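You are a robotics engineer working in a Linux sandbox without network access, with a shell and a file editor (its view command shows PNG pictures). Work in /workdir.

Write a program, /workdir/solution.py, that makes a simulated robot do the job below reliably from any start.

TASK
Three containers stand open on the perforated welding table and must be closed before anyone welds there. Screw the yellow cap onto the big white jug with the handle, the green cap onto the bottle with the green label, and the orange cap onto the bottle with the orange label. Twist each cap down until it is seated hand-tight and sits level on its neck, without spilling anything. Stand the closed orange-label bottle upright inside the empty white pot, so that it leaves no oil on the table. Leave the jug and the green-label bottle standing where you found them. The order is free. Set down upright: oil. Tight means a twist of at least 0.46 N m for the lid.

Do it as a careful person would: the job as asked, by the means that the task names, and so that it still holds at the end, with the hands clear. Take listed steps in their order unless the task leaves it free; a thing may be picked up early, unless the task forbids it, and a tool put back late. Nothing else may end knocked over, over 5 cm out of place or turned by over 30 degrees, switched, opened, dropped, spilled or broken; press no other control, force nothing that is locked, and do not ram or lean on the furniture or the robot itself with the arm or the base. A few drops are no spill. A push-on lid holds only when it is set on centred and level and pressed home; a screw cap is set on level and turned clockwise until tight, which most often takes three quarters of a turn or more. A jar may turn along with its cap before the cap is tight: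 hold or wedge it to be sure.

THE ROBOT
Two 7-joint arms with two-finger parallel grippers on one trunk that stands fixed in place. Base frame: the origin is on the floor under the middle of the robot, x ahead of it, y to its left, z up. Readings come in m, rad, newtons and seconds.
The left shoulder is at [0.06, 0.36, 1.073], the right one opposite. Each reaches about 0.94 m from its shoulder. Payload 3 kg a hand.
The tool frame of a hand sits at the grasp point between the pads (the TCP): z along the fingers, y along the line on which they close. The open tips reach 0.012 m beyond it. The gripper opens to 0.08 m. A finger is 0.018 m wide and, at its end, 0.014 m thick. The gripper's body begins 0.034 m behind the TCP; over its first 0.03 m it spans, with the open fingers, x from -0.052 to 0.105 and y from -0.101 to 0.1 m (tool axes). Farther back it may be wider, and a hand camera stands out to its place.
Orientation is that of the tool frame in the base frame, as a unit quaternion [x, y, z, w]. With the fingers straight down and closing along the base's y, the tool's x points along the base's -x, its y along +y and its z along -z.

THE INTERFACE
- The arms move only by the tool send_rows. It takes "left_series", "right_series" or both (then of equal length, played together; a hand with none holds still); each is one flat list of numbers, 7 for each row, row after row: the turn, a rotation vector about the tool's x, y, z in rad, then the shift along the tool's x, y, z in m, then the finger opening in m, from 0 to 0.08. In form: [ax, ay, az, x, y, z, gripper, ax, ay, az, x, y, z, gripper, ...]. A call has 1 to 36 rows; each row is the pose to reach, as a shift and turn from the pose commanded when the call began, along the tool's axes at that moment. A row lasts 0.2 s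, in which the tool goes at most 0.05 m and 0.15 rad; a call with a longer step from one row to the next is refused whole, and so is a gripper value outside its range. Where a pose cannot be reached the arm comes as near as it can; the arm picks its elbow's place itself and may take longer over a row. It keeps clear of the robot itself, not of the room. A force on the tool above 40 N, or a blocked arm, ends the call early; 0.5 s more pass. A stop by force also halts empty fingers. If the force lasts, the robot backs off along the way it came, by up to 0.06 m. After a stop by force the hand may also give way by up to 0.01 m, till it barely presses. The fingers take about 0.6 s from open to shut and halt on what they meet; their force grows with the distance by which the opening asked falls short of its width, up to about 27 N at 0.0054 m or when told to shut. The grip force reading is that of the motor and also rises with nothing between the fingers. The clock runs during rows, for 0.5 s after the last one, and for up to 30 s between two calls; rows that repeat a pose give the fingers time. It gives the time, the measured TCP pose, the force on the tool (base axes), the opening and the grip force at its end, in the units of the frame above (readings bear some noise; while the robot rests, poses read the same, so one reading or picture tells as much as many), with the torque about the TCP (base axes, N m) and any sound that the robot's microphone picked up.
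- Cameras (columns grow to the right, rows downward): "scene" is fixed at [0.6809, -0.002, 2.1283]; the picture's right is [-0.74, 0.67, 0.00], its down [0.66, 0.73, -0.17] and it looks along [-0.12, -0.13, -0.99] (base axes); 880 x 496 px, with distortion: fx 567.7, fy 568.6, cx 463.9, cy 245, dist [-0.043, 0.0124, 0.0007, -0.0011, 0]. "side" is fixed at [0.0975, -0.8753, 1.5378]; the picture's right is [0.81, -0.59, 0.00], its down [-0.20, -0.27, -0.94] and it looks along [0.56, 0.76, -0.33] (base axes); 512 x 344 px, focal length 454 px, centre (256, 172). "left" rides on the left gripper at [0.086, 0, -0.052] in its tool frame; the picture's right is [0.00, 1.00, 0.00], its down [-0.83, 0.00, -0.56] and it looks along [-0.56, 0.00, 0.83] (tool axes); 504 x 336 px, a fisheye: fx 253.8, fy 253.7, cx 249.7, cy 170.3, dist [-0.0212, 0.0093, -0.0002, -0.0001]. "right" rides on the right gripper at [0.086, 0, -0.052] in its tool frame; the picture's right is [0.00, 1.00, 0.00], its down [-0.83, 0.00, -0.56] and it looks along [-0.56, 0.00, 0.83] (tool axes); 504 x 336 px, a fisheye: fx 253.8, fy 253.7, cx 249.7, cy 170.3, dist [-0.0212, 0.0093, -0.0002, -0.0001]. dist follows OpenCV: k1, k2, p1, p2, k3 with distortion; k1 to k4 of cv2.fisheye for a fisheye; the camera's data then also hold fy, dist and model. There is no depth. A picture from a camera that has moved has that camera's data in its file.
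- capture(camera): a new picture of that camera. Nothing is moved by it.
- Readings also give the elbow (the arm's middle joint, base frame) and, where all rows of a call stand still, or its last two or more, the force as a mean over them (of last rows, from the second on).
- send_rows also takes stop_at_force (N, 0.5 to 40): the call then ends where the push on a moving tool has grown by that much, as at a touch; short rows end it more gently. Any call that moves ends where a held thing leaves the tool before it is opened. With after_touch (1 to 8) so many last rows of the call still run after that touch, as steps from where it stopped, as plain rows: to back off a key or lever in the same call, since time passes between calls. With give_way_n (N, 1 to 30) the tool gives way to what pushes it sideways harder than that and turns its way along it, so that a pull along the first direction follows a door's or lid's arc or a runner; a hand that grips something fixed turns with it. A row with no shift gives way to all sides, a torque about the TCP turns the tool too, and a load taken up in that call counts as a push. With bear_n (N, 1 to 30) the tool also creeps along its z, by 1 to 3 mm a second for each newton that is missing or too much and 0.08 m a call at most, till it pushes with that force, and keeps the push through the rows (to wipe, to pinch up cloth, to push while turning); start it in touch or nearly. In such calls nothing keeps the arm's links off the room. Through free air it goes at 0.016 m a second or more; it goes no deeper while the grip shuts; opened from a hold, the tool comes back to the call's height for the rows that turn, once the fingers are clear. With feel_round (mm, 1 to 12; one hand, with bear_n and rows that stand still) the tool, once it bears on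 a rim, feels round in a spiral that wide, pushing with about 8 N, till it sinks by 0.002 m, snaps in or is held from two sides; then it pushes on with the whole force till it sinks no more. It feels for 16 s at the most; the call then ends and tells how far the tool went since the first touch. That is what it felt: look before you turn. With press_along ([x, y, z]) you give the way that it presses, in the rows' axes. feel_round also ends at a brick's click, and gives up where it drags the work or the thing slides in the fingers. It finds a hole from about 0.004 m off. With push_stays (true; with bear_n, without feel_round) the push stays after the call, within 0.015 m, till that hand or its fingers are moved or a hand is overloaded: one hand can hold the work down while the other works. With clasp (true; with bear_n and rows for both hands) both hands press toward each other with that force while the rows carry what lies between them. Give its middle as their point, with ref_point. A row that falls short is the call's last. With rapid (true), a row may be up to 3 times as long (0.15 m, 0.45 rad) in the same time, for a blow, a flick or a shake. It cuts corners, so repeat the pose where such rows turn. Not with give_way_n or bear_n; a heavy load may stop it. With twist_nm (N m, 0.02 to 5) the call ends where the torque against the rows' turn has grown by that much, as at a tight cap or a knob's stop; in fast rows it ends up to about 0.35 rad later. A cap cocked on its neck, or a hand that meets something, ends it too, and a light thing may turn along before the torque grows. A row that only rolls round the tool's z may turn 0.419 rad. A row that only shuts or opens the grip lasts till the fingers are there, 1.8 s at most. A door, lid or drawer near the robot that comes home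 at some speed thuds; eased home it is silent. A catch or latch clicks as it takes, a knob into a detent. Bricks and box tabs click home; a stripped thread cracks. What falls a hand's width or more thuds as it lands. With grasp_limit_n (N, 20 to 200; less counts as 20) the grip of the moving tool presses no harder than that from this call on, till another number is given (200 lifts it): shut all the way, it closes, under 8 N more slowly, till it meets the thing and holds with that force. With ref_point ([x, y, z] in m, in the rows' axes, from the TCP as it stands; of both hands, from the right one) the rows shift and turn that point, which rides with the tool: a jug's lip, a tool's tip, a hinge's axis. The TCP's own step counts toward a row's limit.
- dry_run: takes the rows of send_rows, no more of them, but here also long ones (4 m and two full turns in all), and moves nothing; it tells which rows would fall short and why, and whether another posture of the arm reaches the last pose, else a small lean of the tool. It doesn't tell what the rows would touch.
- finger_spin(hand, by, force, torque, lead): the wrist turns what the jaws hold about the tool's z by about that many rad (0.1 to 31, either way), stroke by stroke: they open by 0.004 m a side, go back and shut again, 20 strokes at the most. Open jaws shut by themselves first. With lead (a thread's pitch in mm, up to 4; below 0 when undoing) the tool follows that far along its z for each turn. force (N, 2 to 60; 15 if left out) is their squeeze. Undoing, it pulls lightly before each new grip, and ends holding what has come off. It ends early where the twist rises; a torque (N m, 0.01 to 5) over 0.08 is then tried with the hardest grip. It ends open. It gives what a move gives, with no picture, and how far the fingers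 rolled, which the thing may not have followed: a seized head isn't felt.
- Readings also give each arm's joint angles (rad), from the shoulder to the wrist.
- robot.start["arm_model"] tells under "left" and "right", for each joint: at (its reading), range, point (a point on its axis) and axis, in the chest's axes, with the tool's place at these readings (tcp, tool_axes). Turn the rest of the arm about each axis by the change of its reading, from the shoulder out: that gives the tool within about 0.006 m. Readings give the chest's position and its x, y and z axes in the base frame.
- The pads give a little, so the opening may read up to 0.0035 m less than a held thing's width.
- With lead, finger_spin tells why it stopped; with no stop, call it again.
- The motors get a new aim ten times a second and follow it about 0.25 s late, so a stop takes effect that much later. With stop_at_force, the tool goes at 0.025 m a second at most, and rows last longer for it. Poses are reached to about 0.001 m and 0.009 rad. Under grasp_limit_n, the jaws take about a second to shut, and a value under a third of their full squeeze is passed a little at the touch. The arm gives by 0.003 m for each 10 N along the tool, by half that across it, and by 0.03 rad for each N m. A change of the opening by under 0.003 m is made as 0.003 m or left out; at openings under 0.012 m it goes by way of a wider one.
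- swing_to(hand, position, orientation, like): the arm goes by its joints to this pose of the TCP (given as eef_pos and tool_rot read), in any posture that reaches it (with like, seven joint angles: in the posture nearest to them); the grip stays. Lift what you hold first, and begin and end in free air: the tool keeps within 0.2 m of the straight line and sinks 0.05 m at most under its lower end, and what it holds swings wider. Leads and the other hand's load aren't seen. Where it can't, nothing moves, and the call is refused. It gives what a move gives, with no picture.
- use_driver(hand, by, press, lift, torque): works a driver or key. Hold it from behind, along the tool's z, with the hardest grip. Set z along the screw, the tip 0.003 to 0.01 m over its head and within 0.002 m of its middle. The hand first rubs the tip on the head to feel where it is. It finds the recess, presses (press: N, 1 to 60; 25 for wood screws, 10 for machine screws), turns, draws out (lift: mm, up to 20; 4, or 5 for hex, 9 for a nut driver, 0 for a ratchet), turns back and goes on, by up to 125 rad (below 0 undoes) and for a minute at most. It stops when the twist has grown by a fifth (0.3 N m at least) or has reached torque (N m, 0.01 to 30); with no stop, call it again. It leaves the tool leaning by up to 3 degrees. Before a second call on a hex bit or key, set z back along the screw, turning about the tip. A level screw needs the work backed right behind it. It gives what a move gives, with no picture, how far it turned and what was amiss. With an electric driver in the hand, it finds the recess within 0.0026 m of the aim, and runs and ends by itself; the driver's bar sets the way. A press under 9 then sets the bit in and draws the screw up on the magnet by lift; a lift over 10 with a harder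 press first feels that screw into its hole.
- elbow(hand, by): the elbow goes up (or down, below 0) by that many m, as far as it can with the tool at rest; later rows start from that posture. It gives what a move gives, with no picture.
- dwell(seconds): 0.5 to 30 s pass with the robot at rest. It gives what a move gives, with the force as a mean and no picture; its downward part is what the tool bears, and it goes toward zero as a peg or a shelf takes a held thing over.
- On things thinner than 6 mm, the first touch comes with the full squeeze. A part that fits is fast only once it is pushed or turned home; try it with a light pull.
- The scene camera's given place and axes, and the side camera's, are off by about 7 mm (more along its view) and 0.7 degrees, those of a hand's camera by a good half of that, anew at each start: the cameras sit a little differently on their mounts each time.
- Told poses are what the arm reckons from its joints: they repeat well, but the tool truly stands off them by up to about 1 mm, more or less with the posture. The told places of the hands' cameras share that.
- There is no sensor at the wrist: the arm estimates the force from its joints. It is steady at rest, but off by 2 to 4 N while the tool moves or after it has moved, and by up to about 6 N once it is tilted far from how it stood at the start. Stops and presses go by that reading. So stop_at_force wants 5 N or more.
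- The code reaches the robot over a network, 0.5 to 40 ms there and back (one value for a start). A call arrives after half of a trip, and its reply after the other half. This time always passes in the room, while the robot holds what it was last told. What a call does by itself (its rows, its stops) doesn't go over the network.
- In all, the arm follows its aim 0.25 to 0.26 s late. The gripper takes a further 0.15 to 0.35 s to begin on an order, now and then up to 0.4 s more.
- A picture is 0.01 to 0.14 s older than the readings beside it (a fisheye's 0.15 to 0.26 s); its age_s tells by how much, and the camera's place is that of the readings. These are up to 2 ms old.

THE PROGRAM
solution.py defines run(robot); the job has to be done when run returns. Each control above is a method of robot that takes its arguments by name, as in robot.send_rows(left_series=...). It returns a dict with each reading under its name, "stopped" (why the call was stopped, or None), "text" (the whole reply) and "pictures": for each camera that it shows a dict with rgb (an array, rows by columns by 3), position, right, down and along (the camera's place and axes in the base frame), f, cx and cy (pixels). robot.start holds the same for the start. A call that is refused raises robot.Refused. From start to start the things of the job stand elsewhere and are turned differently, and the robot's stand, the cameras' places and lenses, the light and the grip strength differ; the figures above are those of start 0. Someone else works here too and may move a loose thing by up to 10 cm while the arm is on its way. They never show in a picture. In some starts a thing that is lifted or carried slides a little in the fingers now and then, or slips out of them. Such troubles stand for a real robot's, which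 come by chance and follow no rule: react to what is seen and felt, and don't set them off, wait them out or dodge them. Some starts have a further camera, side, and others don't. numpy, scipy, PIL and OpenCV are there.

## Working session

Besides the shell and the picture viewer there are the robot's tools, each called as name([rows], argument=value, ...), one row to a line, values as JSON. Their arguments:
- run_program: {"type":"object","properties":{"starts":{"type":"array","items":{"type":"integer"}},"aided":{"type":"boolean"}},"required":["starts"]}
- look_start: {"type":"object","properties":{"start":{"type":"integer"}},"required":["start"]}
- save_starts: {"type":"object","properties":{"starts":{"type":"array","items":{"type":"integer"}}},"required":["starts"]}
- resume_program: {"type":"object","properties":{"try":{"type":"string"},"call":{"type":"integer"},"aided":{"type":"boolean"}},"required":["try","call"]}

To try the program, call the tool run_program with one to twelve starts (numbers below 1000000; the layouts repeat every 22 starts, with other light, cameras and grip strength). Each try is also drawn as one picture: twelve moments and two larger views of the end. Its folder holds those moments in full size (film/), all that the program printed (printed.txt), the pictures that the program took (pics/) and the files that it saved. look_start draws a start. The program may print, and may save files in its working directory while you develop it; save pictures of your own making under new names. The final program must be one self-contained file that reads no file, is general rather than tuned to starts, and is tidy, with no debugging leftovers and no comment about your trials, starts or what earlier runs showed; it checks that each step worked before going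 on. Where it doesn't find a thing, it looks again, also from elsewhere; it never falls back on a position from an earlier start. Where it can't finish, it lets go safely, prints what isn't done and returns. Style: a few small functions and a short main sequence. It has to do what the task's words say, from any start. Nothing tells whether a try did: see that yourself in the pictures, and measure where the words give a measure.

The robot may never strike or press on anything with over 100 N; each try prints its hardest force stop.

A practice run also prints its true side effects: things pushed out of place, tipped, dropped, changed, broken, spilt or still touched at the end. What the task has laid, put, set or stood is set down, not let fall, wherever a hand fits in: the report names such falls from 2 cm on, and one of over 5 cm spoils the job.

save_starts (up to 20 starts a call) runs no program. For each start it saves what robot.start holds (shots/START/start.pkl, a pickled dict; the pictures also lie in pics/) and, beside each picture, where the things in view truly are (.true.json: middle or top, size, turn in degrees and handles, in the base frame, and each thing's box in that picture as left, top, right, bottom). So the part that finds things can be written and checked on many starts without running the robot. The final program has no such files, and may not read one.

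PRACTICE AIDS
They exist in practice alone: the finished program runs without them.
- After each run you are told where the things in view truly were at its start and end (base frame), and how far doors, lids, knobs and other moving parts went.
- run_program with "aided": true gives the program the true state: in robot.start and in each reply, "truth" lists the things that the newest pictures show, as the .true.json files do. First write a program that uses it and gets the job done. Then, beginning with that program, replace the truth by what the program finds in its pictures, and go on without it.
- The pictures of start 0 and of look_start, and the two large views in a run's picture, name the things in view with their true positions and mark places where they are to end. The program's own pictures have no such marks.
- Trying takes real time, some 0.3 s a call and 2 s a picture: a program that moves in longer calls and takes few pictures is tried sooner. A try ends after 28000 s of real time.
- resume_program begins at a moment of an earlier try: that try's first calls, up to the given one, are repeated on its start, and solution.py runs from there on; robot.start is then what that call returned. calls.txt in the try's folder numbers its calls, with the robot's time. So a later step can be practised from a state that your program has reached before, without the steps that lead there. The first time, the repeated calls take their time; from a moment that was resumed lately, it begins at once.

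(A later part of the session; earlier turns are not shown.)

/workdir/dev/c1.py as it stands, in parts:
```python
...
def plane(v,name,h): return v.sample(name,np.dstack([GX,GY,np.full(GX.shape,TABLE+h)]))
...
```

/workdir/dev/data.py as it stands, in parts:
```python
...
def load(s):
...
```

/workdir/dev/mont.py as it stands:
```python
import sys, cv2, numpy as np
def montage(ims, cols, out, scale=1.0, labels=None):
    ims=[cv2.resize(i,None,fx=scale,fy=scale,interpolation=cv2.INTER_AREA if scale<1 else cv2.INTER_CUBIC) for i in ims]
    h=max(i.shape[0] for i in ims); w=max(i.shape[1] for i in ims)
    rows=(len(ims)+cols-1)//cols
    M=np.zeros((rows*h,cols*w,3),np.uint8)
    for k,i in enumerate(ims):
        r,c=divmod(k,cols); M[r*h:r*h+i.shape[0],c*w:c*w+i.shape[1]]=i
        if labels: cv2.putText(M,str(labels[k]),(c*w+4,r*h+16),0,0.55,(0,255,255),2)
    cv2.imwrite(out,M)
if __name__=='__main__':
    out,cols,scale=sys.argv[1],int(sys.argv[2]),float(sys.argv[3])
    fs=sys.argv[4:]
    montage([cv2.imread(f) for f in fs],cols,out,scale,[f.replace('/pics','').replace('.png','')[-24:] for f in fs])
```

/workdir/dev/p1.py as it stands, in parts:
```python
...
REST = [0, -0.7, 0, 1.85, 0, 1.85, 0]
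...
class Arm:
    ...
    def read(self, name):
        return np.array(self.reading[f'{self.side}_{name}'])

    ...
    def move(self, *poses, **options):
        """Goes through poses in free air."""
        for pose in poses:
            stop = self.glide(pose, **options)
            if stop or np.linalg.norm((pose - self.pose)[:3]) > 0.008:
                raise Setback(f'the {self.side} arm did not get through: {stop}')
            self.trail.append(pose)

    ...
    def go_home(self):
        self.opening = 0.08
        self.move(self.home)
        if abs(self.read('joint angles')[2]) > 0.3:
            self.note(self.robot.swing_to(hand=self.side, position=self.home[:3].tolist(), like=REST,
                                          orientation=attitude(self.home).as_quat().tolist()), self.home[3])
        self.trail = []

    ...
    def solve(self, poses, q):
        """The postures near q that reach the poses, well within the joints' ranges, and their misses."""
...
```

View /workdir/dev/m1.png

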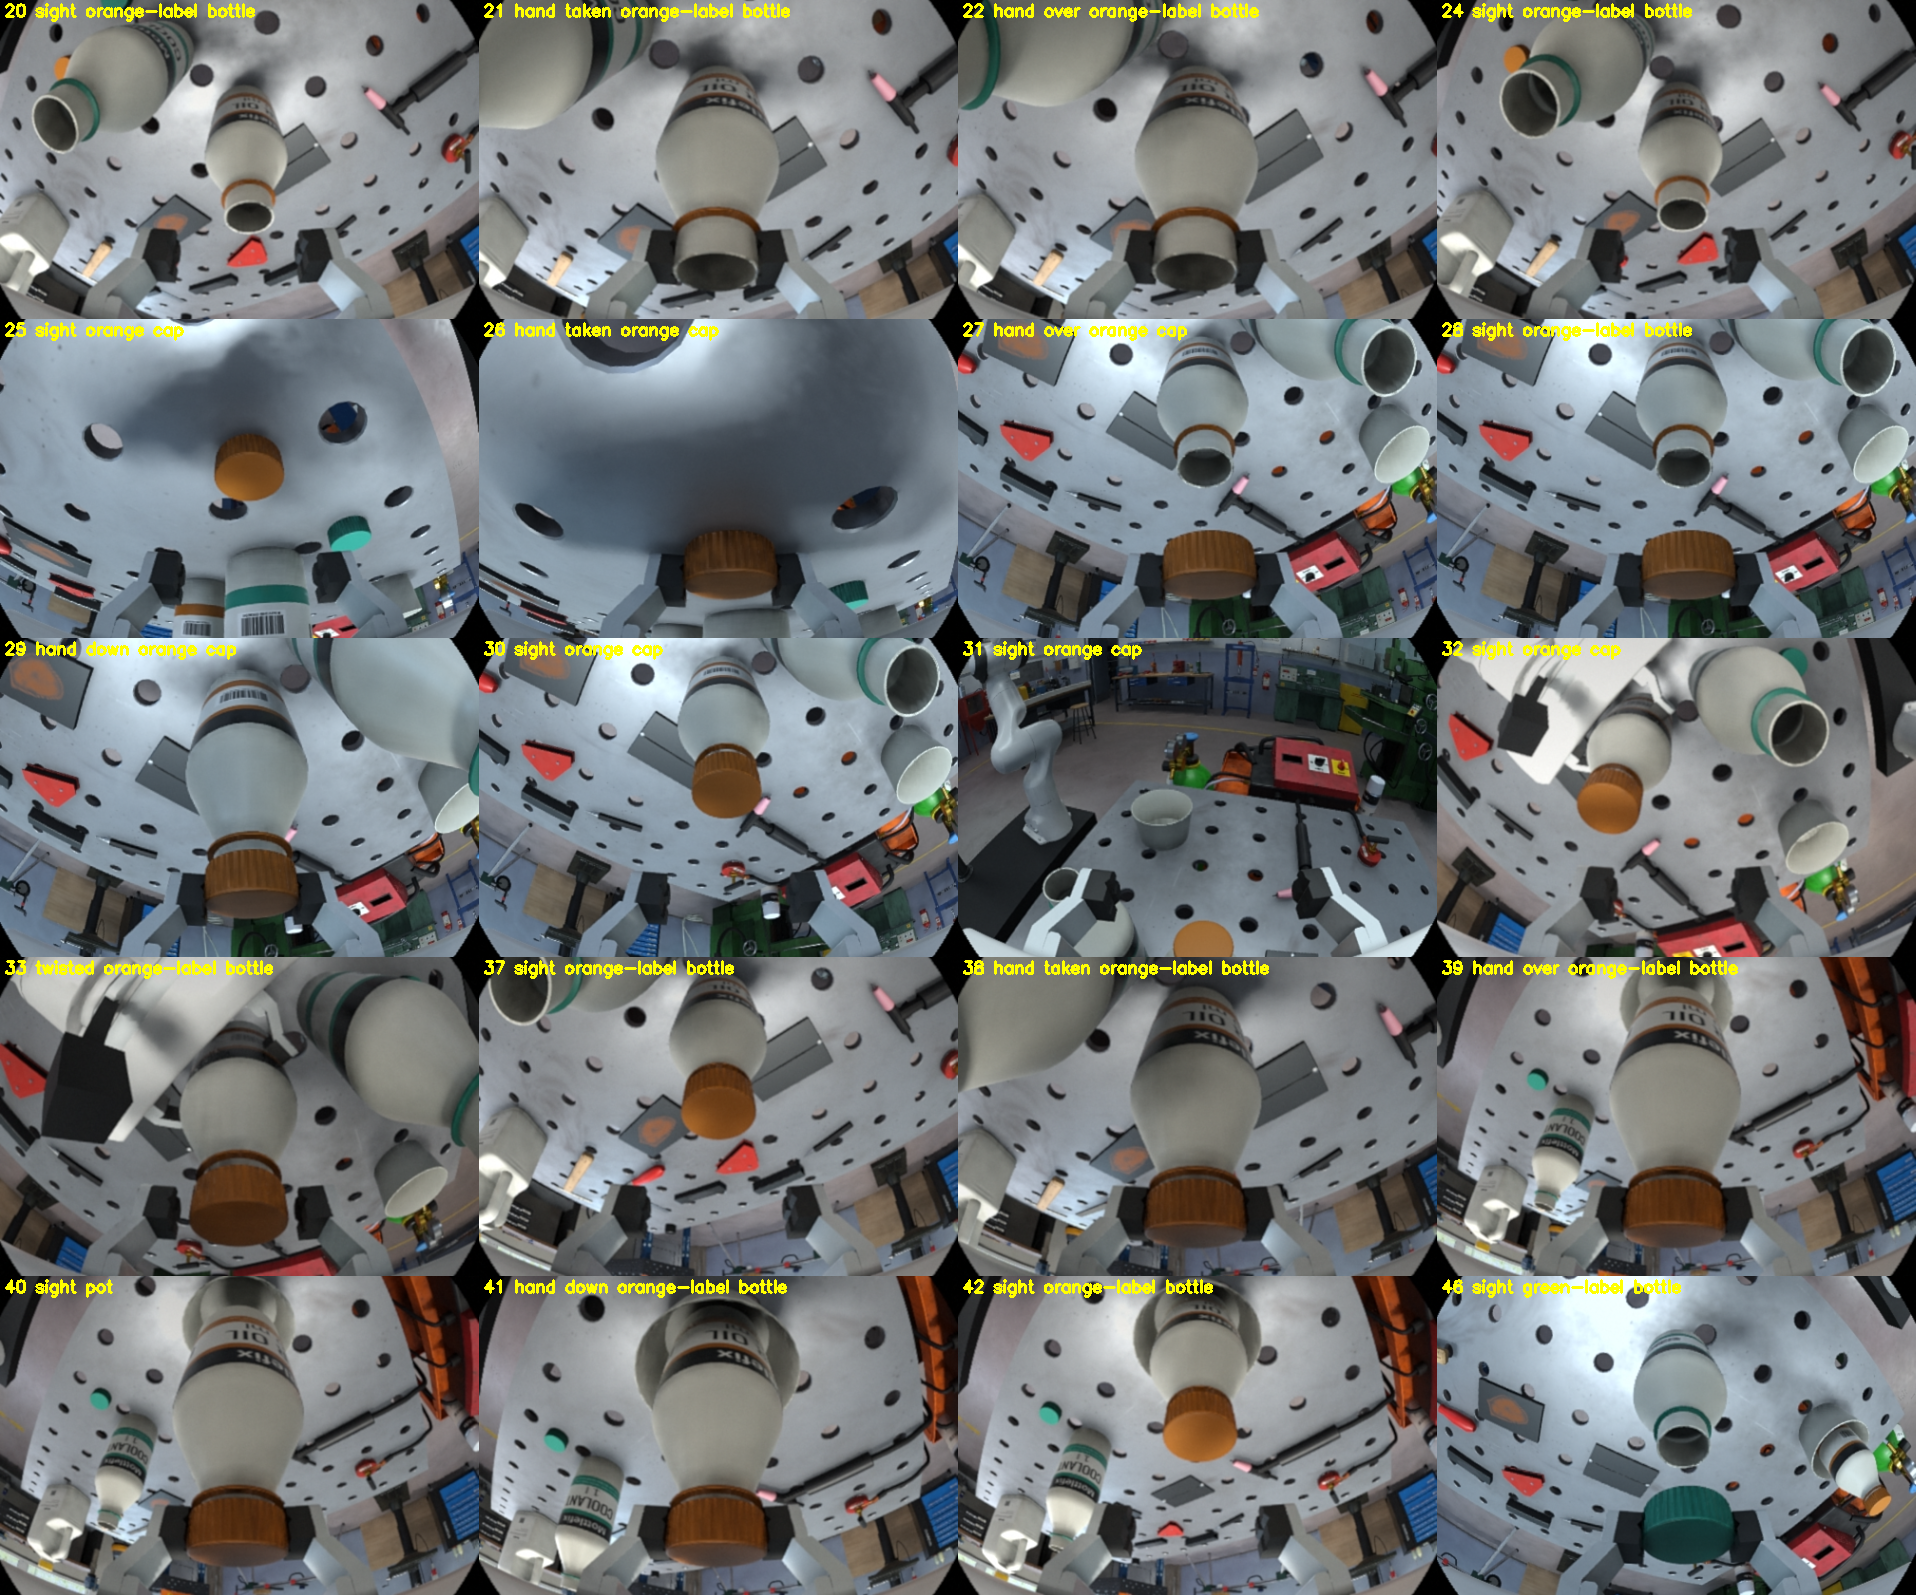

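```bash
cd /workdir/dev; cat > e13.py <<'E'

def run(robot):
    import pickle
    arms=[Arm(robot,'left'),Arm(robot,'right')]; log=[]
    def snap(cam,tag,arm=None):
        r=robot.capture(camera=cam)
        log.append(dict(tag=tag,cam=cam,pic=r['pictures'][cam],truth=r.get('truth'),read={k:v for k,v in (arm.reading.items() if arm else []) if k.startswith(cam)}))
    for arm in arms: arm.go_home()
    snap('scene','home')
    for arm in arms:
        s=arm.sign
        snap(arm.side,'home',arm)
        for p in ([0.54,0.44*s,1.39,-1.4*s,-0.3],[0.58,0.26*s,1.36,-0.2*s,-0.1],[0.56,0.02*s,1.33,1.2*s,-0.45]):
            arm.move(np.array(p)); snap(arm.side,'survey',arm)
        arm.go_home()
    pickle.dump(dict(log=log,start={k:v for k,v in robot.start.items() if k!='pictures'}),open('log.pkl','wb'))
E
cat p1.py e13.py > ../solution.py
cat > t3.py <<'E'
import pickle,numpy as np
exec(open('p1.py').read())
class R: pass
for s in range(0,22,3):
    r=R(); r.start=pickle.load(open(f'/workdir/shots/{s}/start.pkl','rb'))
    for side in 'left','right':
        a=Arm(r,side); sg=a.sign; q=np.array([REST],float); q=a.solve(a.home[None],q)[0]; prev=a.home; out=[]
        for p in ([0.54,0.44*sg,1.39,-1.4*sg,-0.3],[0.58,0.26*sg,1.36,-0.2*sg,-0.1],[0.56,0.02*sg,1.33,1.2*sg,-0.45]):
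            p=np.array(p)
            for t in np.linspace(0,1,8): q,m=a.solve((prev*(1-t)+p*t)[None],q)
            prev=p; out.append((round(m[0],4),np.round(q[0],2).tolist()))
        if s==0: print(out)
        print(s,side,[o[0] for o in out])
E
python3 t3.py
```

```text
[(np.float64(0.0), [0.26, -0.07, -0.26, 1.32, -0.33, 1.92, -1.51]), (np.float64(0.0), [0.36, 0.14, -0.2, 1.11, 0.03, 1.99, -0.03]), (np.float64(0.0), [0.59, 0.18, -0.18, 1.23, 0.49, 1.69, 1.69])]
0 left [np.float64(0.0), np.float64(0.0), np.float64(0.0)]
[(np.float64(0.0), [0.26, -0.07, -0.26, 1.32, -0.33, 1.92, -1.51]), (np.float64(0.0), [0.36, 0.14, -0.2, 1.11, 0.03, 1.99, -0.03]), (np.float64(0.0), [0.59, 0.18, -0.18, 1.23, 0.49, 1.69, 1.69])]
0 right [np.float64(0.0), np.float64(0.0), np.float64(0.0)]
3 left [np.float64(0.0), np.float64(0.0), np.float64(0.0)]
3 right [np.float64(0.0), np.float64(0.0), np.float64(0.0)]
6 left [np.float64(0.0), np.float64(0.0), np.float64(0.0)]
6 right [np.float64(0.0), np.float64(0.0), np.float64(0.0)]
9 left [np.float64(0.0), np.float64(0.0), np.float64(0.0)]
9 right [np.float64(0.0), np.float64(0.0), np.float64(0.0)]
12 left [np.float64(0.0), np.float64(0.0), np.float64(0.0)]
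12 right [np.float64(0.0), np.float64(0.0), np.float64(0.0)]
15 left [np.float64(0.0), np.float64(0.0), np.float64(0.0)]
15 right [np.float64(0.0), np.float64(0.0), np.float64(0.0)]
18 left [np.float64(0.0), np.float64(0.0), np.float64(0.0)]
18 right [np.float64(0.0), np.float64(0.0), np.float64(0.0)]
21 left [np.float64(0.0), np.float64(0.0), np.float64(0.0)]
21 right [np.float64(0.0), np.float64(0.0), np.float64(0.0)]
```

run_program(starts=[22,23,24,25,26,27,28,29,30,31,32], aided=true)

```text
start 22: the program ran to its end; ended at 29 s after 21 calls; force stops 0; side effects: none; picture: runs/020_start22/film.png
truly, at the start (base frame, m): grease remover jug middle [0.629, -0.417, 1.074], turned 46.0 degrees; coolant concentrate bottle middle [0.649, -0.023, 1.039], turned -102.0 degrees; gear oil bottle middle [0.766, -0.036, 1.029], turned -153.0 degrees; drip pot top [0.667, 0.196, 0.944], turned -113.0 degrees
truly, at the end (base frame, m): grease remover jug middle [0.629, -0.417, 1.074], turned 46.0 degrees; coolant concentrate bottle middle [0.649, -0.023, 1.039], turned -102.0 degrees; gear oil bottle middle [0.766, -0.036, 1.029], turned -153.0 degrees; drip pot top [0.667, 0.196, 0.944], turned -113.0 degrees

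start 23: the program ran to its end; ended at 30 s after 21 calls; force stops 0; side effects: none; picture: runs/020_start23/film.png
truly, at the start (base frame, m): grease remover jug middle [0.681, -0.285, 1.074], turned 16.0 degrees; coolant concentrate bottle middle [0.584, 0.218, 1.039], turned 167.0 degrees; gear oil bottle middle [0.732, -0.076, 1.029], turned 69.0 degrees; drip pot top [0.73, 0.286, 0.944], turned -8.0 degrees
truly, at the end (base frame, m): grease remover jug middle [0.681, -0.285, 1.074], turned 16.0 degrees; coolant concentrate bottle middle [0.584, 0.218, 1.039], turned 167.0 degrees; gear oil bottle middle [0.732, -0.076, 1.029], turned 69.0 degrees; drip pot top [0.73, 0.286, 0.944], turned -8.0 degrees

start 24: the program ran to its end; ended at 29 s after 21 calls; force stops 0; side effects: none; picture: runs/020_start24/film.png
truly, at the start (base frame, m): grease remover jug middle [0.604, -0.509, 1.074], turned -176.0 degrees; coolant concentrate bottle middle [0.648, -0.05, 1.039], turned 144.0 degrees; gear oil bottle middle [0.715, -0.214, 1.029], turned 180.0 degrees; drip pot top [0.622, 0.135, 0.944], turned 173.0 degrees; lid middle [0.55, -0.05, 0.948], turned -90.0 degrees
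truly, at the end (base frame, m): grease remover jug middle [0.604, -0.509, 1.074], turned -176.0 degrees; coolant concentrate bottle middle [0.648, -0.05, 1.039], turned 144.0 degrees; gear oil bottle middle [0.715, -0.214, 1.029], turned 180.0 degrees; drip pot top [0.622, 0.135, 0.944], turned 173.0 degrees

start 25: the program ran to its end; ended at 28 s after 20 calls; force stops 0; side effects: none; picture: runs/020_start25/film.png
truly, at the start (base frame, m): grease remover jug middle [0.551, -0.526, 1.074], turned -159.0 degrees; coolant concentrate bottle middle [0.715, 0.039, 1.039], turned -14.0 degrees; gear oil bottle middle [0.608, -0.081, 1.029], turned -165.0 degrees; drip pot top [0.495, 0.138, 0.944], turned 138.0 degrees
truly, at the end (base frame, m): grease remover jug middle [0.551, -0.526, 1.074], turned -159.0 degrees; coolant concentrate bottle middle [0.715, 0.039, 1.039], turned -14.0 degrees; gear oil bottle middle [0.608, -0.081, 1.029], turned -165.0 degrees; drip pot top [0.495, 0.138, 0.944], turned 138.0 degrees

start 26: the program ran to its end; ended at 30 s after 20 calls; force stops 0; side effects: none; picture: runs/020_start26/film.png
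truly, at the start (base frame, m): grease remover jug middle [0.552, -0.434, 1.074], turned -33.0 degrees; coolant concentrate bottle middle [0.693, 0.038, 1.039], turned 101.0 degrees; gear oil bottle middle [0.654, -0.135, 1.029], turned 179.0 degrees; drip pot top [0.536, 0.189, 0.944], turned -174.0 degrees
truly, at the end (base frame, m): grease remover jug middle [0.552, -0.434, 1.074], turned -33.0 degrees; coolant concentrate bottle middle [0.693, 0.038, 1.039], turned 101.0 degrees; gear oil bottle middle [0.654, -0.135, 1.029], turned 179.0 degrees; drip pot top [0.536, 0.189, 0.944], turned -174.0 degrees

start 27: the program ran to its end; ended at 30 s after 21 calls; force stops 0; side effects: none; picture: runs/020_start27/film.png
truly, at the start (base frame, m): grease remover jug middle [0.575, -0.492, 1.074], turned -125.0 degrees; coolant concentrate bottle middle [0.592, -0.013, 1.039], turned -157.0 degrees; gear oil bottle middle [0.715, 0.01, 1.029], turned -168.0 degrees; drip pot top [0.554, 0.264, 0.944], turned 104.0 degrees; lid middle [0.5, 0.0, 0.948], turned -90.0 degrees
truly, at the end (base frame, m): grease remover jug middle [0.575, -0.492, 1.074], turned -125.0 degrees; coolant concentrate bottle middle [0.592, -0.013, 1.039], turned -157.0 degrees; gear oil bottle middle [0.715, 0.01, 1.029], turned -168.0 degrees; drip pot top [0.554, 0.264, 0.944], turned 104.0 degrees

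start 28: the program ran to its end; ended at 29 s after 20 calls; force stops 0; side effects: none; picture: runs/020_start28/film.png
truly, at the start (base frame, m): grease remover jug middle [0.622, -0.535, 1.074], turned 44.0 degrees; coolant concentrate bottle middle [0.759, 0.069, 1.039], turned 60.0 degrees; gear oil bottle middle [0.727, -0.092, 1.029], turned 13.0 degrees; drip pot top [0.592, 0.219, 0.944], turned 174.0 degrees
truly, at the end (base frame, m): grease remover jug middle [0.622, -0.535, 1.074], turned 44.0 degrees; coolant concentrate bottle middle [0.759, 0.069, 1.039], turned 60.0 degrees; gear oil bottle middle [0.727, -0.092, 1.029], turned 13.0 degrees; drip pot top [0.592, 0.219, 0.944], turned 174.0 degrees

start 29: the program ran to its end; ended at 28 s after 20 calls; force stops 0; side effects: none; picture: runs/020_start29/film.png
truly, at the start (base frame, m): grease remover jug middle [0.482, -0.512, 1.074], turned -99.0 degrees; coolant concentrate bottle middle [0.44, 0.082, 1.039], turned -1.0 degrees; gear oil bottle middle [0.619, -0.162, 1.029], turned -104.0 degrees; drip pot top [0.454, 0.23, 0.944], turned -18.0 degrees
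truly, at the end (base frame, m): grease remover jug middle [0.482, -0.512, 1.074], turned -99.0 degrees; coolant concentrate bottle middle [0.44, 0.082, 1.039], turned -1.0 degrees; gear oil bottle middle [0.619, -0.162, 1.029], turned -104.0 degrees; drip pot top [0.454, 0.23, 0.944], turned -18.0 degrees

start 30: the program ran to its end; ended at 31 s after 21 calls; force stops 0; side effects: none; picture: runs/020_start30/film.png
truly, at the start (base frame, m): grease remover jug middle [0.689, -0.389, 1.074], turned 92.0 degrees; coolant concentrate bottle middle [0.733, 0.168, 1.039], turned -34.0 degrees; gear oil bottle middle [0.662, -0.169, 1.029], turned -3.0 degrees; drip pot top [0.584, 0.372, 0.944], turned -99.0 degrees
truly, at the end (base frame, m): grease remover jug middle [0.689, -0.389, 1.074], turned 92.0 degrees; coolant concentrate bottle middle [0.733, 0.168, 1.039], turned -34.0 degrees; gear oil bottle middle [0.662, -0.169, 1.029], turned -3.0 degrees; drip pot top [0.584, 0.372, 0.944], turned -99.0 degrees

start 31: the program ran to its end; ended at 29 s after 21 calls; force stops 0; side effects: none; picture: runs/020_start31/film.png
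truly, at the start (base frame, m): grease remover jug middle [0.709, -0.525, 1.074], turned -14.0 degrees; coolant concentrate bottle middle [0.753, 0.046, 1.039], turned 52.0 degrees; gear oil bottle middle [0.818, -0.092, 1.029], turned 29.0 degrees; drip pot top [0.686, 0.352, 0.944], turned 139.0 degrees
truly, at the end (base frame, m): grease remover jug middle [0.709, -0.525, 1.074], turned -14.0 degrees; coolant concentrate bottle middle [0.753, 0.046, 1.039], turned 52.0 degrees; gear oil bottle middle [0.818, -0.092, 1.029], turned 29.0 degrees; drip pot top [0.686, 0.352, 0.944], turned 139.0 degrees

start 32: the program ran to its end; ended at 28 s after 21 calls; force stops 0; side effects: none; picture: runs/020_start32/film.png
truly, at the start (base frame, m): grease remover jug middle [0.74, -0.508, 1.074], turned 105.0 degrees; coolant concentrate bottle middle [0.647, 0.233, 1.039], turned 167.0 degrees; gear oil bottle middle [0.811, 0.012, 1.029], turned -176.0 degrees; drip pot top [0.811, 0.217, 0.944], turned -89.0 degrees
truly, at the end (base frame, m): grease remover jug middle [0.74, -0.508, 1.074], turned 105.0 degrees; coolant concentrate bottle middle [0.647, 0.233, 1.039], turned 167.0 degrees; gear oil bottle middle [0.811, 0.012, 1.029], turned -176.0 degrees; drip pot top [0.811, 0.217, 0.944], turned -89.0 degrees
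```

run_program(starts=[33,34,35,36,37,38,39,40,41,42,43], aided=true)

```text
start 33: the program ran to its end; ended at 33 s after 21 calls; force stops 0; side effects: none; picture: runs/021_start33/film.png
truly, at the start (base frame, m): grease remover jug middle [0.608, -0.332, 1.074], turned 32.0 degrees; coolant concentrate bottle middle [0.498, 0.28, 1.039], turned -106.0 degrees; gear oil bottle middle [0.683, 0.061, 1.029], turned 78.0 degrees; drip pot top [0.657, 0.336, 0.944], turned -143.0 degrees
truly, at the end (base frame, m): grease remover jug middle [0.608, -0.332, 1.074], turned 32.0 degrees; coolant concentrate bottle middle [0.498, 0.28, 1.039], turned -106.0 degrees; gear oil bottle middle [0.683, 0.061, 1.029], turned 78.0 degrees; drip pot top [0.657, 0.336, 0.944], turned -143.0 degrees

start 34: the program ran to its end; ended at 27 s after 20 calls; force stops 0; side effects: none; picture: runs/021_start34/film.png
truly, at the start (base frame, m): grease remover jug middle [0.656, -0.465, 1.074], turned -62.0 degrees; coolant concentrate bottle middle [0.796, 0.139, 1.039], turned -87.0 degrees; gear oil bottle middle [0.73, -0.094, 1.029], turned -62.0 degrees; drip pot top [0.603, 0.263, 0.944], turned -91.0 degrees
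truly, at the end (base frame, m): grease remover jug middle [0.656, -0.465, 1.074], turned -62.0 degrees; coolant concentrate bottle middle [0.796, 0.139, 1.039], turned -87.0 degrees; gear oil bottle middle [0.73, -0.094, 1.029], turned -62.0 degrees; drip pot top [0.603, 0.263, 0.944], turned -91.0 degrees

start 35: the program ran to its end; ended at 30 s after 21 calls; force stops 0; side effects: none; picture: runs/021_start35/film.png
truly, at the start (base frame, m): grease remover jug middle [0.497, -0.372, 1.074], turned -118.0 degrees; coolant concentrate bottle middle [0.714, 0.276, 1.039], turned -84.0 degrees; gear oil bottle middle [0.607, 0.064, 1.029], turned 130.0 degrees; drip pot top [0.52, 0.442, 0.944], turned 67.0 degrees; lid middle [0.49, -0.14, 0.951], turned -90.0 degrees; lid middle [0.5, -0.02, 0.948], turned -90.0 degrees
truly, at the end (base frame, m): grease remover jug middle [0.497, -0.372, 1.074], turned -118.0 degrees; coolant concentrate bottle middle [0.714, 0.276, 1.039], turned -84.0 degrees; gear oil bottle middle [0.607, 0.064, 1.029], turned 130.0 degrees; drip pot top [0.52, 0.442, 0.944], turned 67.0 degrees

start 36: the program ran to its end; ended at 31 s after 21 calls; force stops 0; side effects: none; picture: runs/021_start36/film.png
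truly, at the start (base frame, m): grease remover jug middle [0.539, -0.535, 1.074], turned 12.0 degrees; coolant concentrate bottle middle [0.618, 0.085, 1.039], turned 128.0 degrees; gear oil bottle middle [0.56, -0.062, 1.029], turned -47.0 degrees; drip pot top [0.607, 0.365, 0.944], turned -57.0 degrees
truly, at the end (base frame, m): grease remover jug middle [0.539, -0.535, 1.074], turned 12.0 degrees; coolant concentrate bottle middle [0.618, 0.085, 1.039], turned 128.0 degrees; gear oil bottle middle [0.56, -0.062, 1.029], turned -47.0 degrees; drip pot top [0.607, 0.365, 0.944], turned -57.0 degrees

start 37: the program ran to its end; ended at 29 s after 20 calls; force stops 0; side effects: none; picture: runs/021_start37/film.png
truly, at the start (base frame, m): grease remover jug middle [0.637, -0.579, 1.074], turned -32.0 degrees; coolant concentrate bottle middle [0.643, -0.028, 1.039], turned 167.0 degrees; gear oil bottle middle [0.776, -0.019, 1.029], turned 114.0 degrees; drip pot top [0.496, 0.152, 0.944], turned -96.0 degrees
truly, at the end (base frame, m): grease remover jug middle [0.637, -0.579, 1.074], turned -32.0 degrees; coolant concentrate bottle middle [0.643, -0.028, 1.039], turned 167.0 degrees; gear oil bottle middle [0.776, -0.019, 1.029], turned 114.0 degrees; drip pot top [0.496, 0.152, 0.944], turned -96.0 degrees

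start 38: the program ran to its end; ended at 30 s after 21 calls; force stops 0; side effects: none; picture: runs/021_start38/film.png
truly, at the start (base frame, m): grease remover jug middle [0.576, -0.253, 1.074], turned 8.0 degrees; coolant concentrate bottle middle [0.385, 0.166, 1.039], turned 168.0 degrees; gear oil bottle middle [0.677, -0.095, 1.029], turned -25.0 degrees; drip pot top [0.562, 0.184, 0.944], turned -72.0 degrees; lid middle [0.44, -0.24, 0.951], turned -90.0 degrees; lid middle [0.45, -0.12, 0.948], turned -90.0 degrees
truly, at the end (base frame, m): grease remover jug middle [0.576, -0.253, 1.074], turned 8.0 degrees; coolant concentrate bottle middle [0.385, 0.166, 1.039], turned 168.0 degrees; gear oil bottle middle [0.677, -0.095, 1.029], turned -25.0 degrees; drip pot top [0.562, 0.184, 0.944], turned -72.0 degrees

start 39: the program ran to its end; ended at 30 s after 20 calls; force stops 0; side effects: none; picture: runs/021_start39/film.png
truly, at the start (base frame, m): grease remover jug middle [0.628, -0.455, 1.074], turned 92.0 degrees; coolant concentrate bottle middle [0.646, 0.143, 1.039], turned 148.0 degrees; gear oil bottle middle [0.651, -0.113, 1.029], turned 46.0 degrees; drip pot top [0.536, 0.322, 0.944], turned 138.0 degrees
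truly, at the end (base frame, m): grease remover jug middle [0.628, -0.455, 1.074], turned 92.0 degrees; coolant concentrate bottle middle [0.646, 0.143, 1.039], turned 148.0 degrees; gear oil bottle middle [0.651, -0.113, 1.029], turned 46.0 degrees; drip pot top [0.536, 0.322, 0.944], turned 138.0 degrees

start 40: the program ran to its end; ended at 31 s after 21 calls; force stops 0; side effects: none; picture: runs/021_start40/film.png
truly, at the start (base frame, m): grease remover jug middle [0.675, -0.408, 1.074], turned 76.0 degrees; coolant concentrate bottle middle [0.687, 0.082, 1.039], turned -84.0 degrees; gear oil bottle middle [0.671, -0.08, 1.029], turned -10.0 degrees; drip pot top [0.564, 0.384, 0.944], turned 96.0 degrees
truly, at the end (base frame, m): grease remover jug middle [0.675, -0.408, 1.074], turned 76.0 degrees; coolant concentrate bottle middle [0.687, 0.082, 1.039], turned -84.0 degrees; gear oil bottle middle [0.671, -0.08, 1.029], turned -10.0 degrees; drip pot top [0.564, 0.384, 0.944], turned 96.0 degrees

start 41: the program ran to its end; ended at 29 s after 20 calls; force stops 0; side effects: none; picture: runs/021_start41/film.png
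truly, at the start (base frame, m): grease remover jug middle [0.59, -0.461, 1.074], turned 109.0 degrees; coolant concentrate bottle middle [0.615, 0.022, 1.039], turned -123.0 degrees; gear oil bottle middle [0.682, -0.114, 1.029], turned -146.0 degrees; drip pot top [0.508, 0.304, 0.944], turned 79.0 degrees
truly, at the end (base frame, m): grease remover jug middle [0.59, -0.461, 1.074], turned 109.0 degrees; coolant concentrate bottle middle [0.615, 0.022, 1.039], turned -123.0 degrees; gear oil bottle middle [0.682, -0.114, 1.029], turned -146.0 degrees; drip pot top [0.508, 0.304, 0.944], turned 79.0 degrees

start 42: the program ran to its end; ended at 29 s after 21 calls; force stops 0; side effects: none; picture: runs/021_start42/film.png
truly, at the start (base frame, m): grease remover jug middle [0.547, -0.377, 1.074], turned 134.0 degrees; coolant concentrate bottle middle [0.43, 0.195, 1.039], turned 103.0 degrees; gear oil bottle middle [0.619, -0.008, 1.029], turned -137.0 degrees; drip pot top [0.49, 0.381, 0.944], turned -124.0 degrees
truly, at the end (base frame, m): grease remover jug middle [0.547, -0.377, 1.074], turned 134.0 degrees; coolant concentrate bottle middle [0.43, 0.195, 1.039], turned 103.0 degrees; gear oil bottle middle [0.619, -0.008, 1.029], turned -137.0 degrees; drip pot top [0.49, 0.381, 0.944], turned -124.0 degrees

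start 43: the program ran to its end; ended at 28 s after 20 calls; force stops 0; side effects: none; picture: runs/021_start43/film.png
truly, at the start (base frame, m): grease remover jug middle [0.595, -0.426, 1.074], turned 157.0 degrees; coolant concentrate bottle middle [0.65, 0.039, 1.039], turned -69.0 degrees; gear oil bottle middle [0.685, -0.091, 1.029], turned -157.0 degrees; drip pot top [0.745, 0.269, 0.944], turned 101.0 degrees
truly, at the end (base frame, m): grease remover jug middle [0.595, -0.426, 1.074], turned 157.0 degrees; coolant concentrate bottle middle [0.65, 0.039, 1.039], turned -69.0 degrees; gear oil bottle middle [0.685, -0.091, 1.029], turned -157.0 degrees; drip pot top [0.745, 0.269, 0.944], turned 101.0 degrees
```

```bash
cd /workdir/dev; cat > data.py <<'E'
import pickle,glob,numpy as np
def load(s):
    f=[f for f in glob.glob(f'/workdir/runs/01[0-2]_start{s}/log.pkl')+glob.glob(f'/workdir/runs/02[01]_start{s}/log.pkl')][0] if isinstance(s,int) else s
    D=pickle.load(open(f,'rb')); T={}
    lids=set()
    for tr in [D['start']['truth']]+[l['truth'] for l in D['log'][:9]]:
        for t in tr or []:
            if t['name']=='lid': lids.add(tuple(t['centre']))
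            elif t['name']=='grease remover jug': T['jug']=np.array(t['centre'][:2]); T['jugyaw']=np.radians(t['yaw'])
            elif t['name'].startswith('coolant'): T['green-label bottle']=np.array(t['centre'][:2])
            elif t['name'].startswith('gear'): T['orange-label bottle']=np.array(t['centre'][:2])
            elif t['name']=='drip pot': T['pot']=np.array(t.get('centre',t.get('top'))[:2])
    lids=sorted(lids,key=lambda c:c[1])
    y=[l for l in lids if l[2]>0.95]
    if y: g=np.array(y[0][:2])+[0.01,0.24]
    elif lids: g=np.array(lids[-1][:2])
    else: g=load(s-22)['T']['green cap']
    if isinstance(s,int) and s>=22: g=load(s-22)['T']['green cap']
    T['green cap']=g; T['orange cap']=g-[0,0.12]; T['yellow cap']=g-[0.01,0.24]
    D['T']=T; D['nl']=len(lids)
    return D
E
cat > v7.py <<'E'
import data,sys,cv2,numpy as np,cam
from mont import montage
ims=[]
for s in map(int,sys.argv[3:]):
    D=data.load(s); T=D['T']; n={'j':'jug','g':'green-label bottle','o':'orange-label bottle','p':'pot'}[sys.argv[1]]; h=float(sys.argv[2])
    for l in D['log']:
        c=l['pic']; w=0.12 if n=='jug' else 0.09
        ims.append(cam.plane(c,[*T[n],0.94+h],[0,-1,0],[1,0,0],(-w,w),(-w,w),w/100,0)[:200,:200])
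montage(ims,9,'m1.png',1)
E
python3 -c "
import data
print(data.load(22)['T'])"; python3 v7.py j 0.262 22 23 24 25 28 29 31 32
```

```text
{'jug': array([ 0.629, -0.417]), 'jugyaw': np.float64(0.8028514559173916), 'green-label bottle': array([ 0.649, -0.023]), 'orange-label bottle': array([ 0.766, -0.036]), 'pot': array([0.667, 0.196]), 'green cap': array([0.55, 0.  ]), 'orange cap': array([ 0.55, -0.12]), 'yellow cap': array([ 0.54, -0.24])}
```

View /workdir/dev/m1.png

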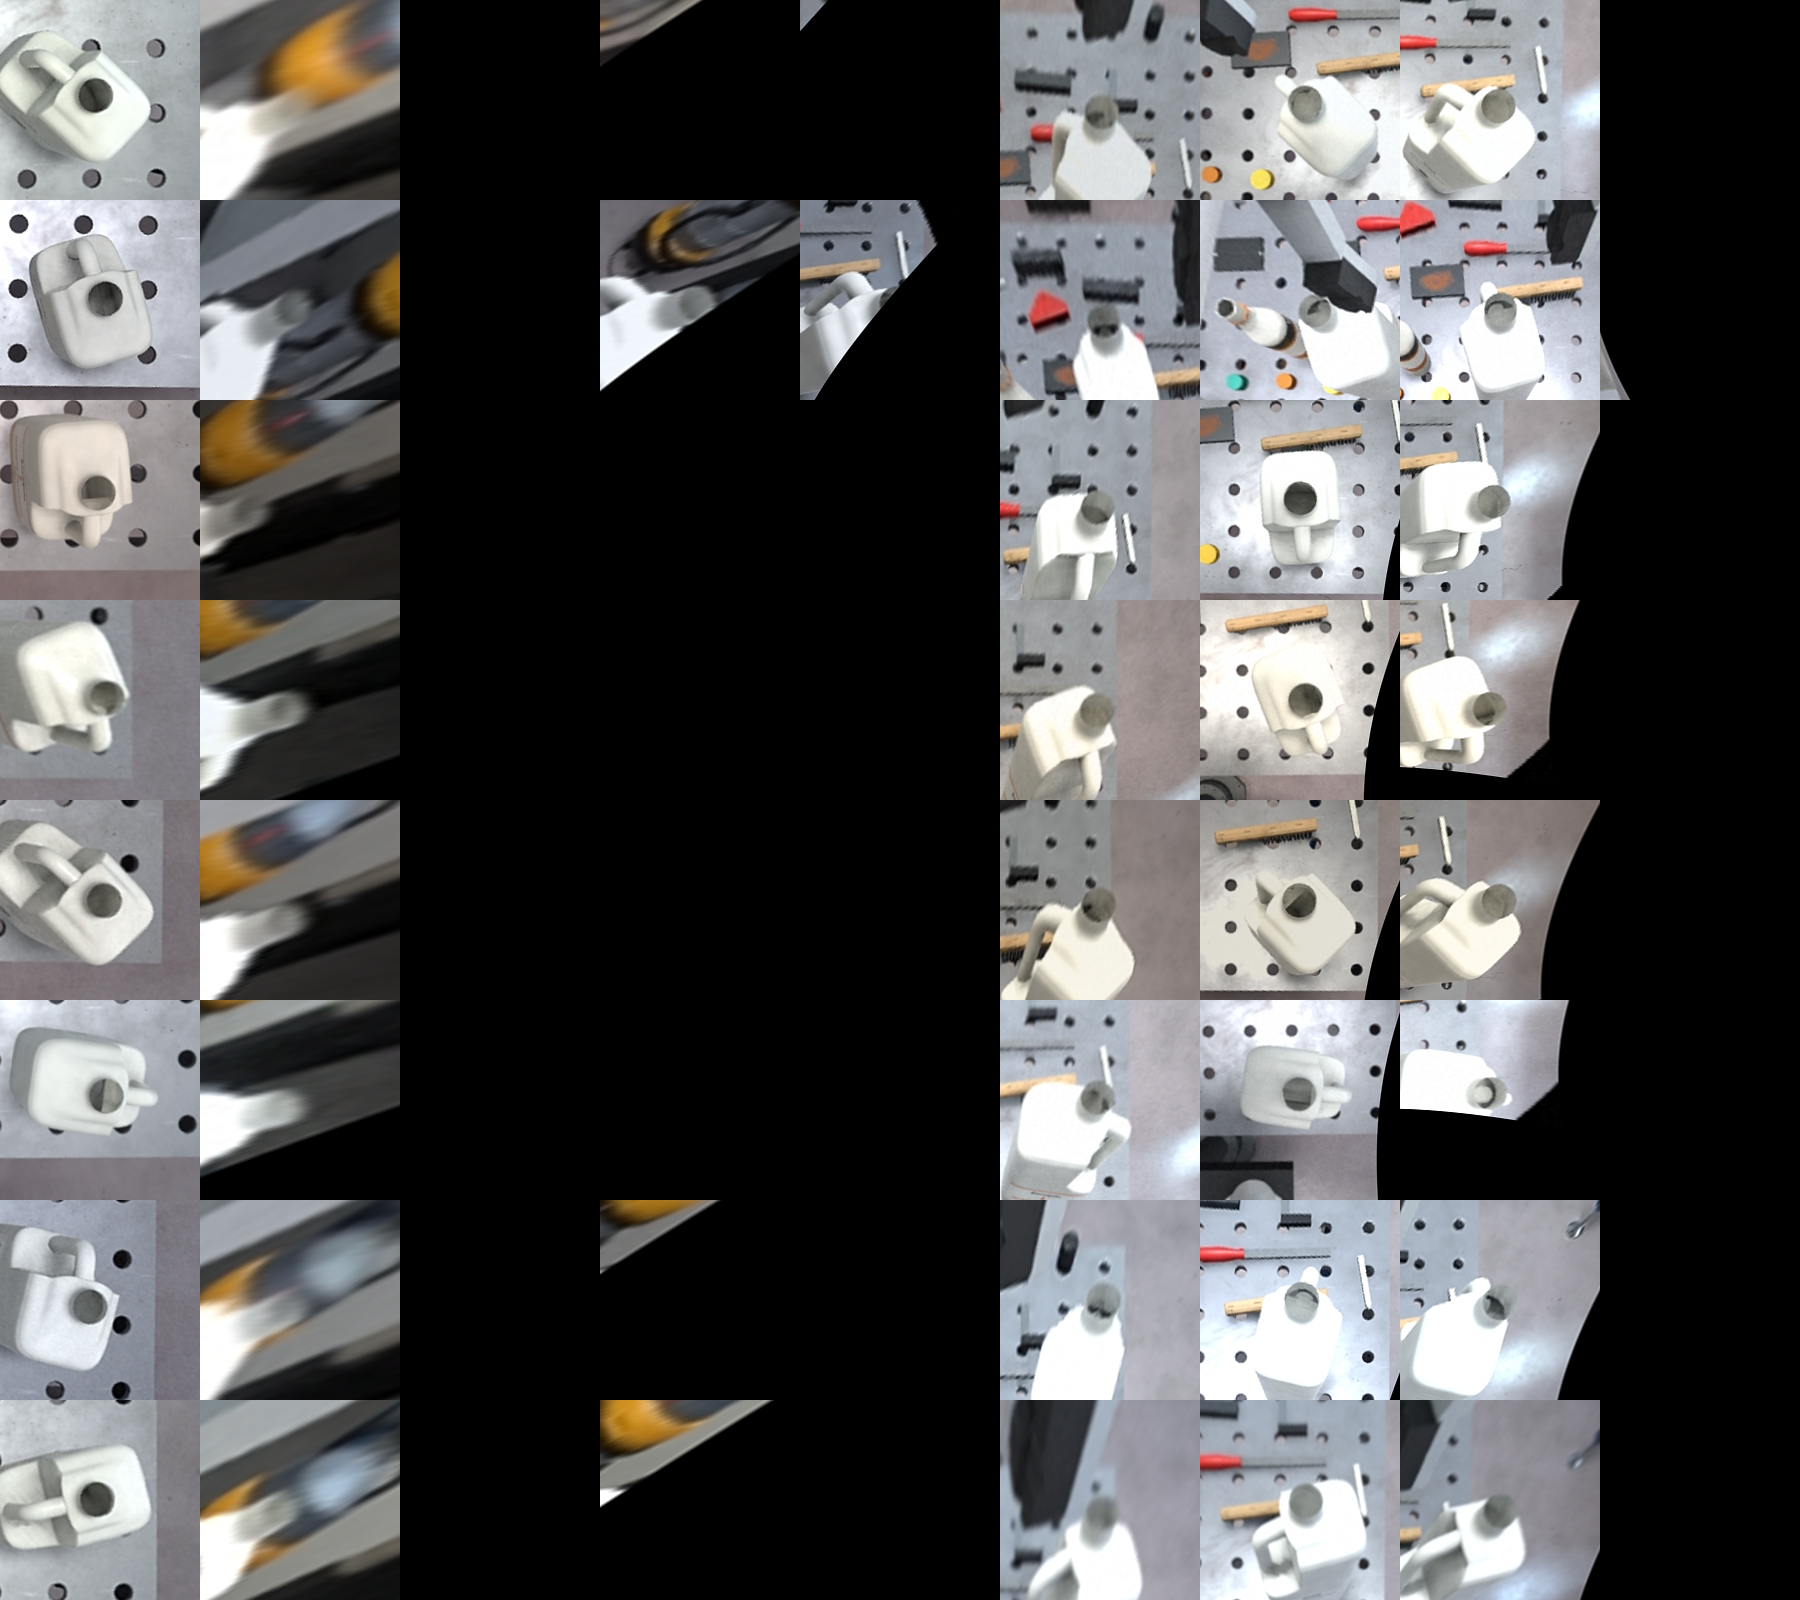

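```bash
cd /workdir/dev; python3 v7.py o 0.178 22 23 24 29 31 32 35 38
```

```text
(no output)
```

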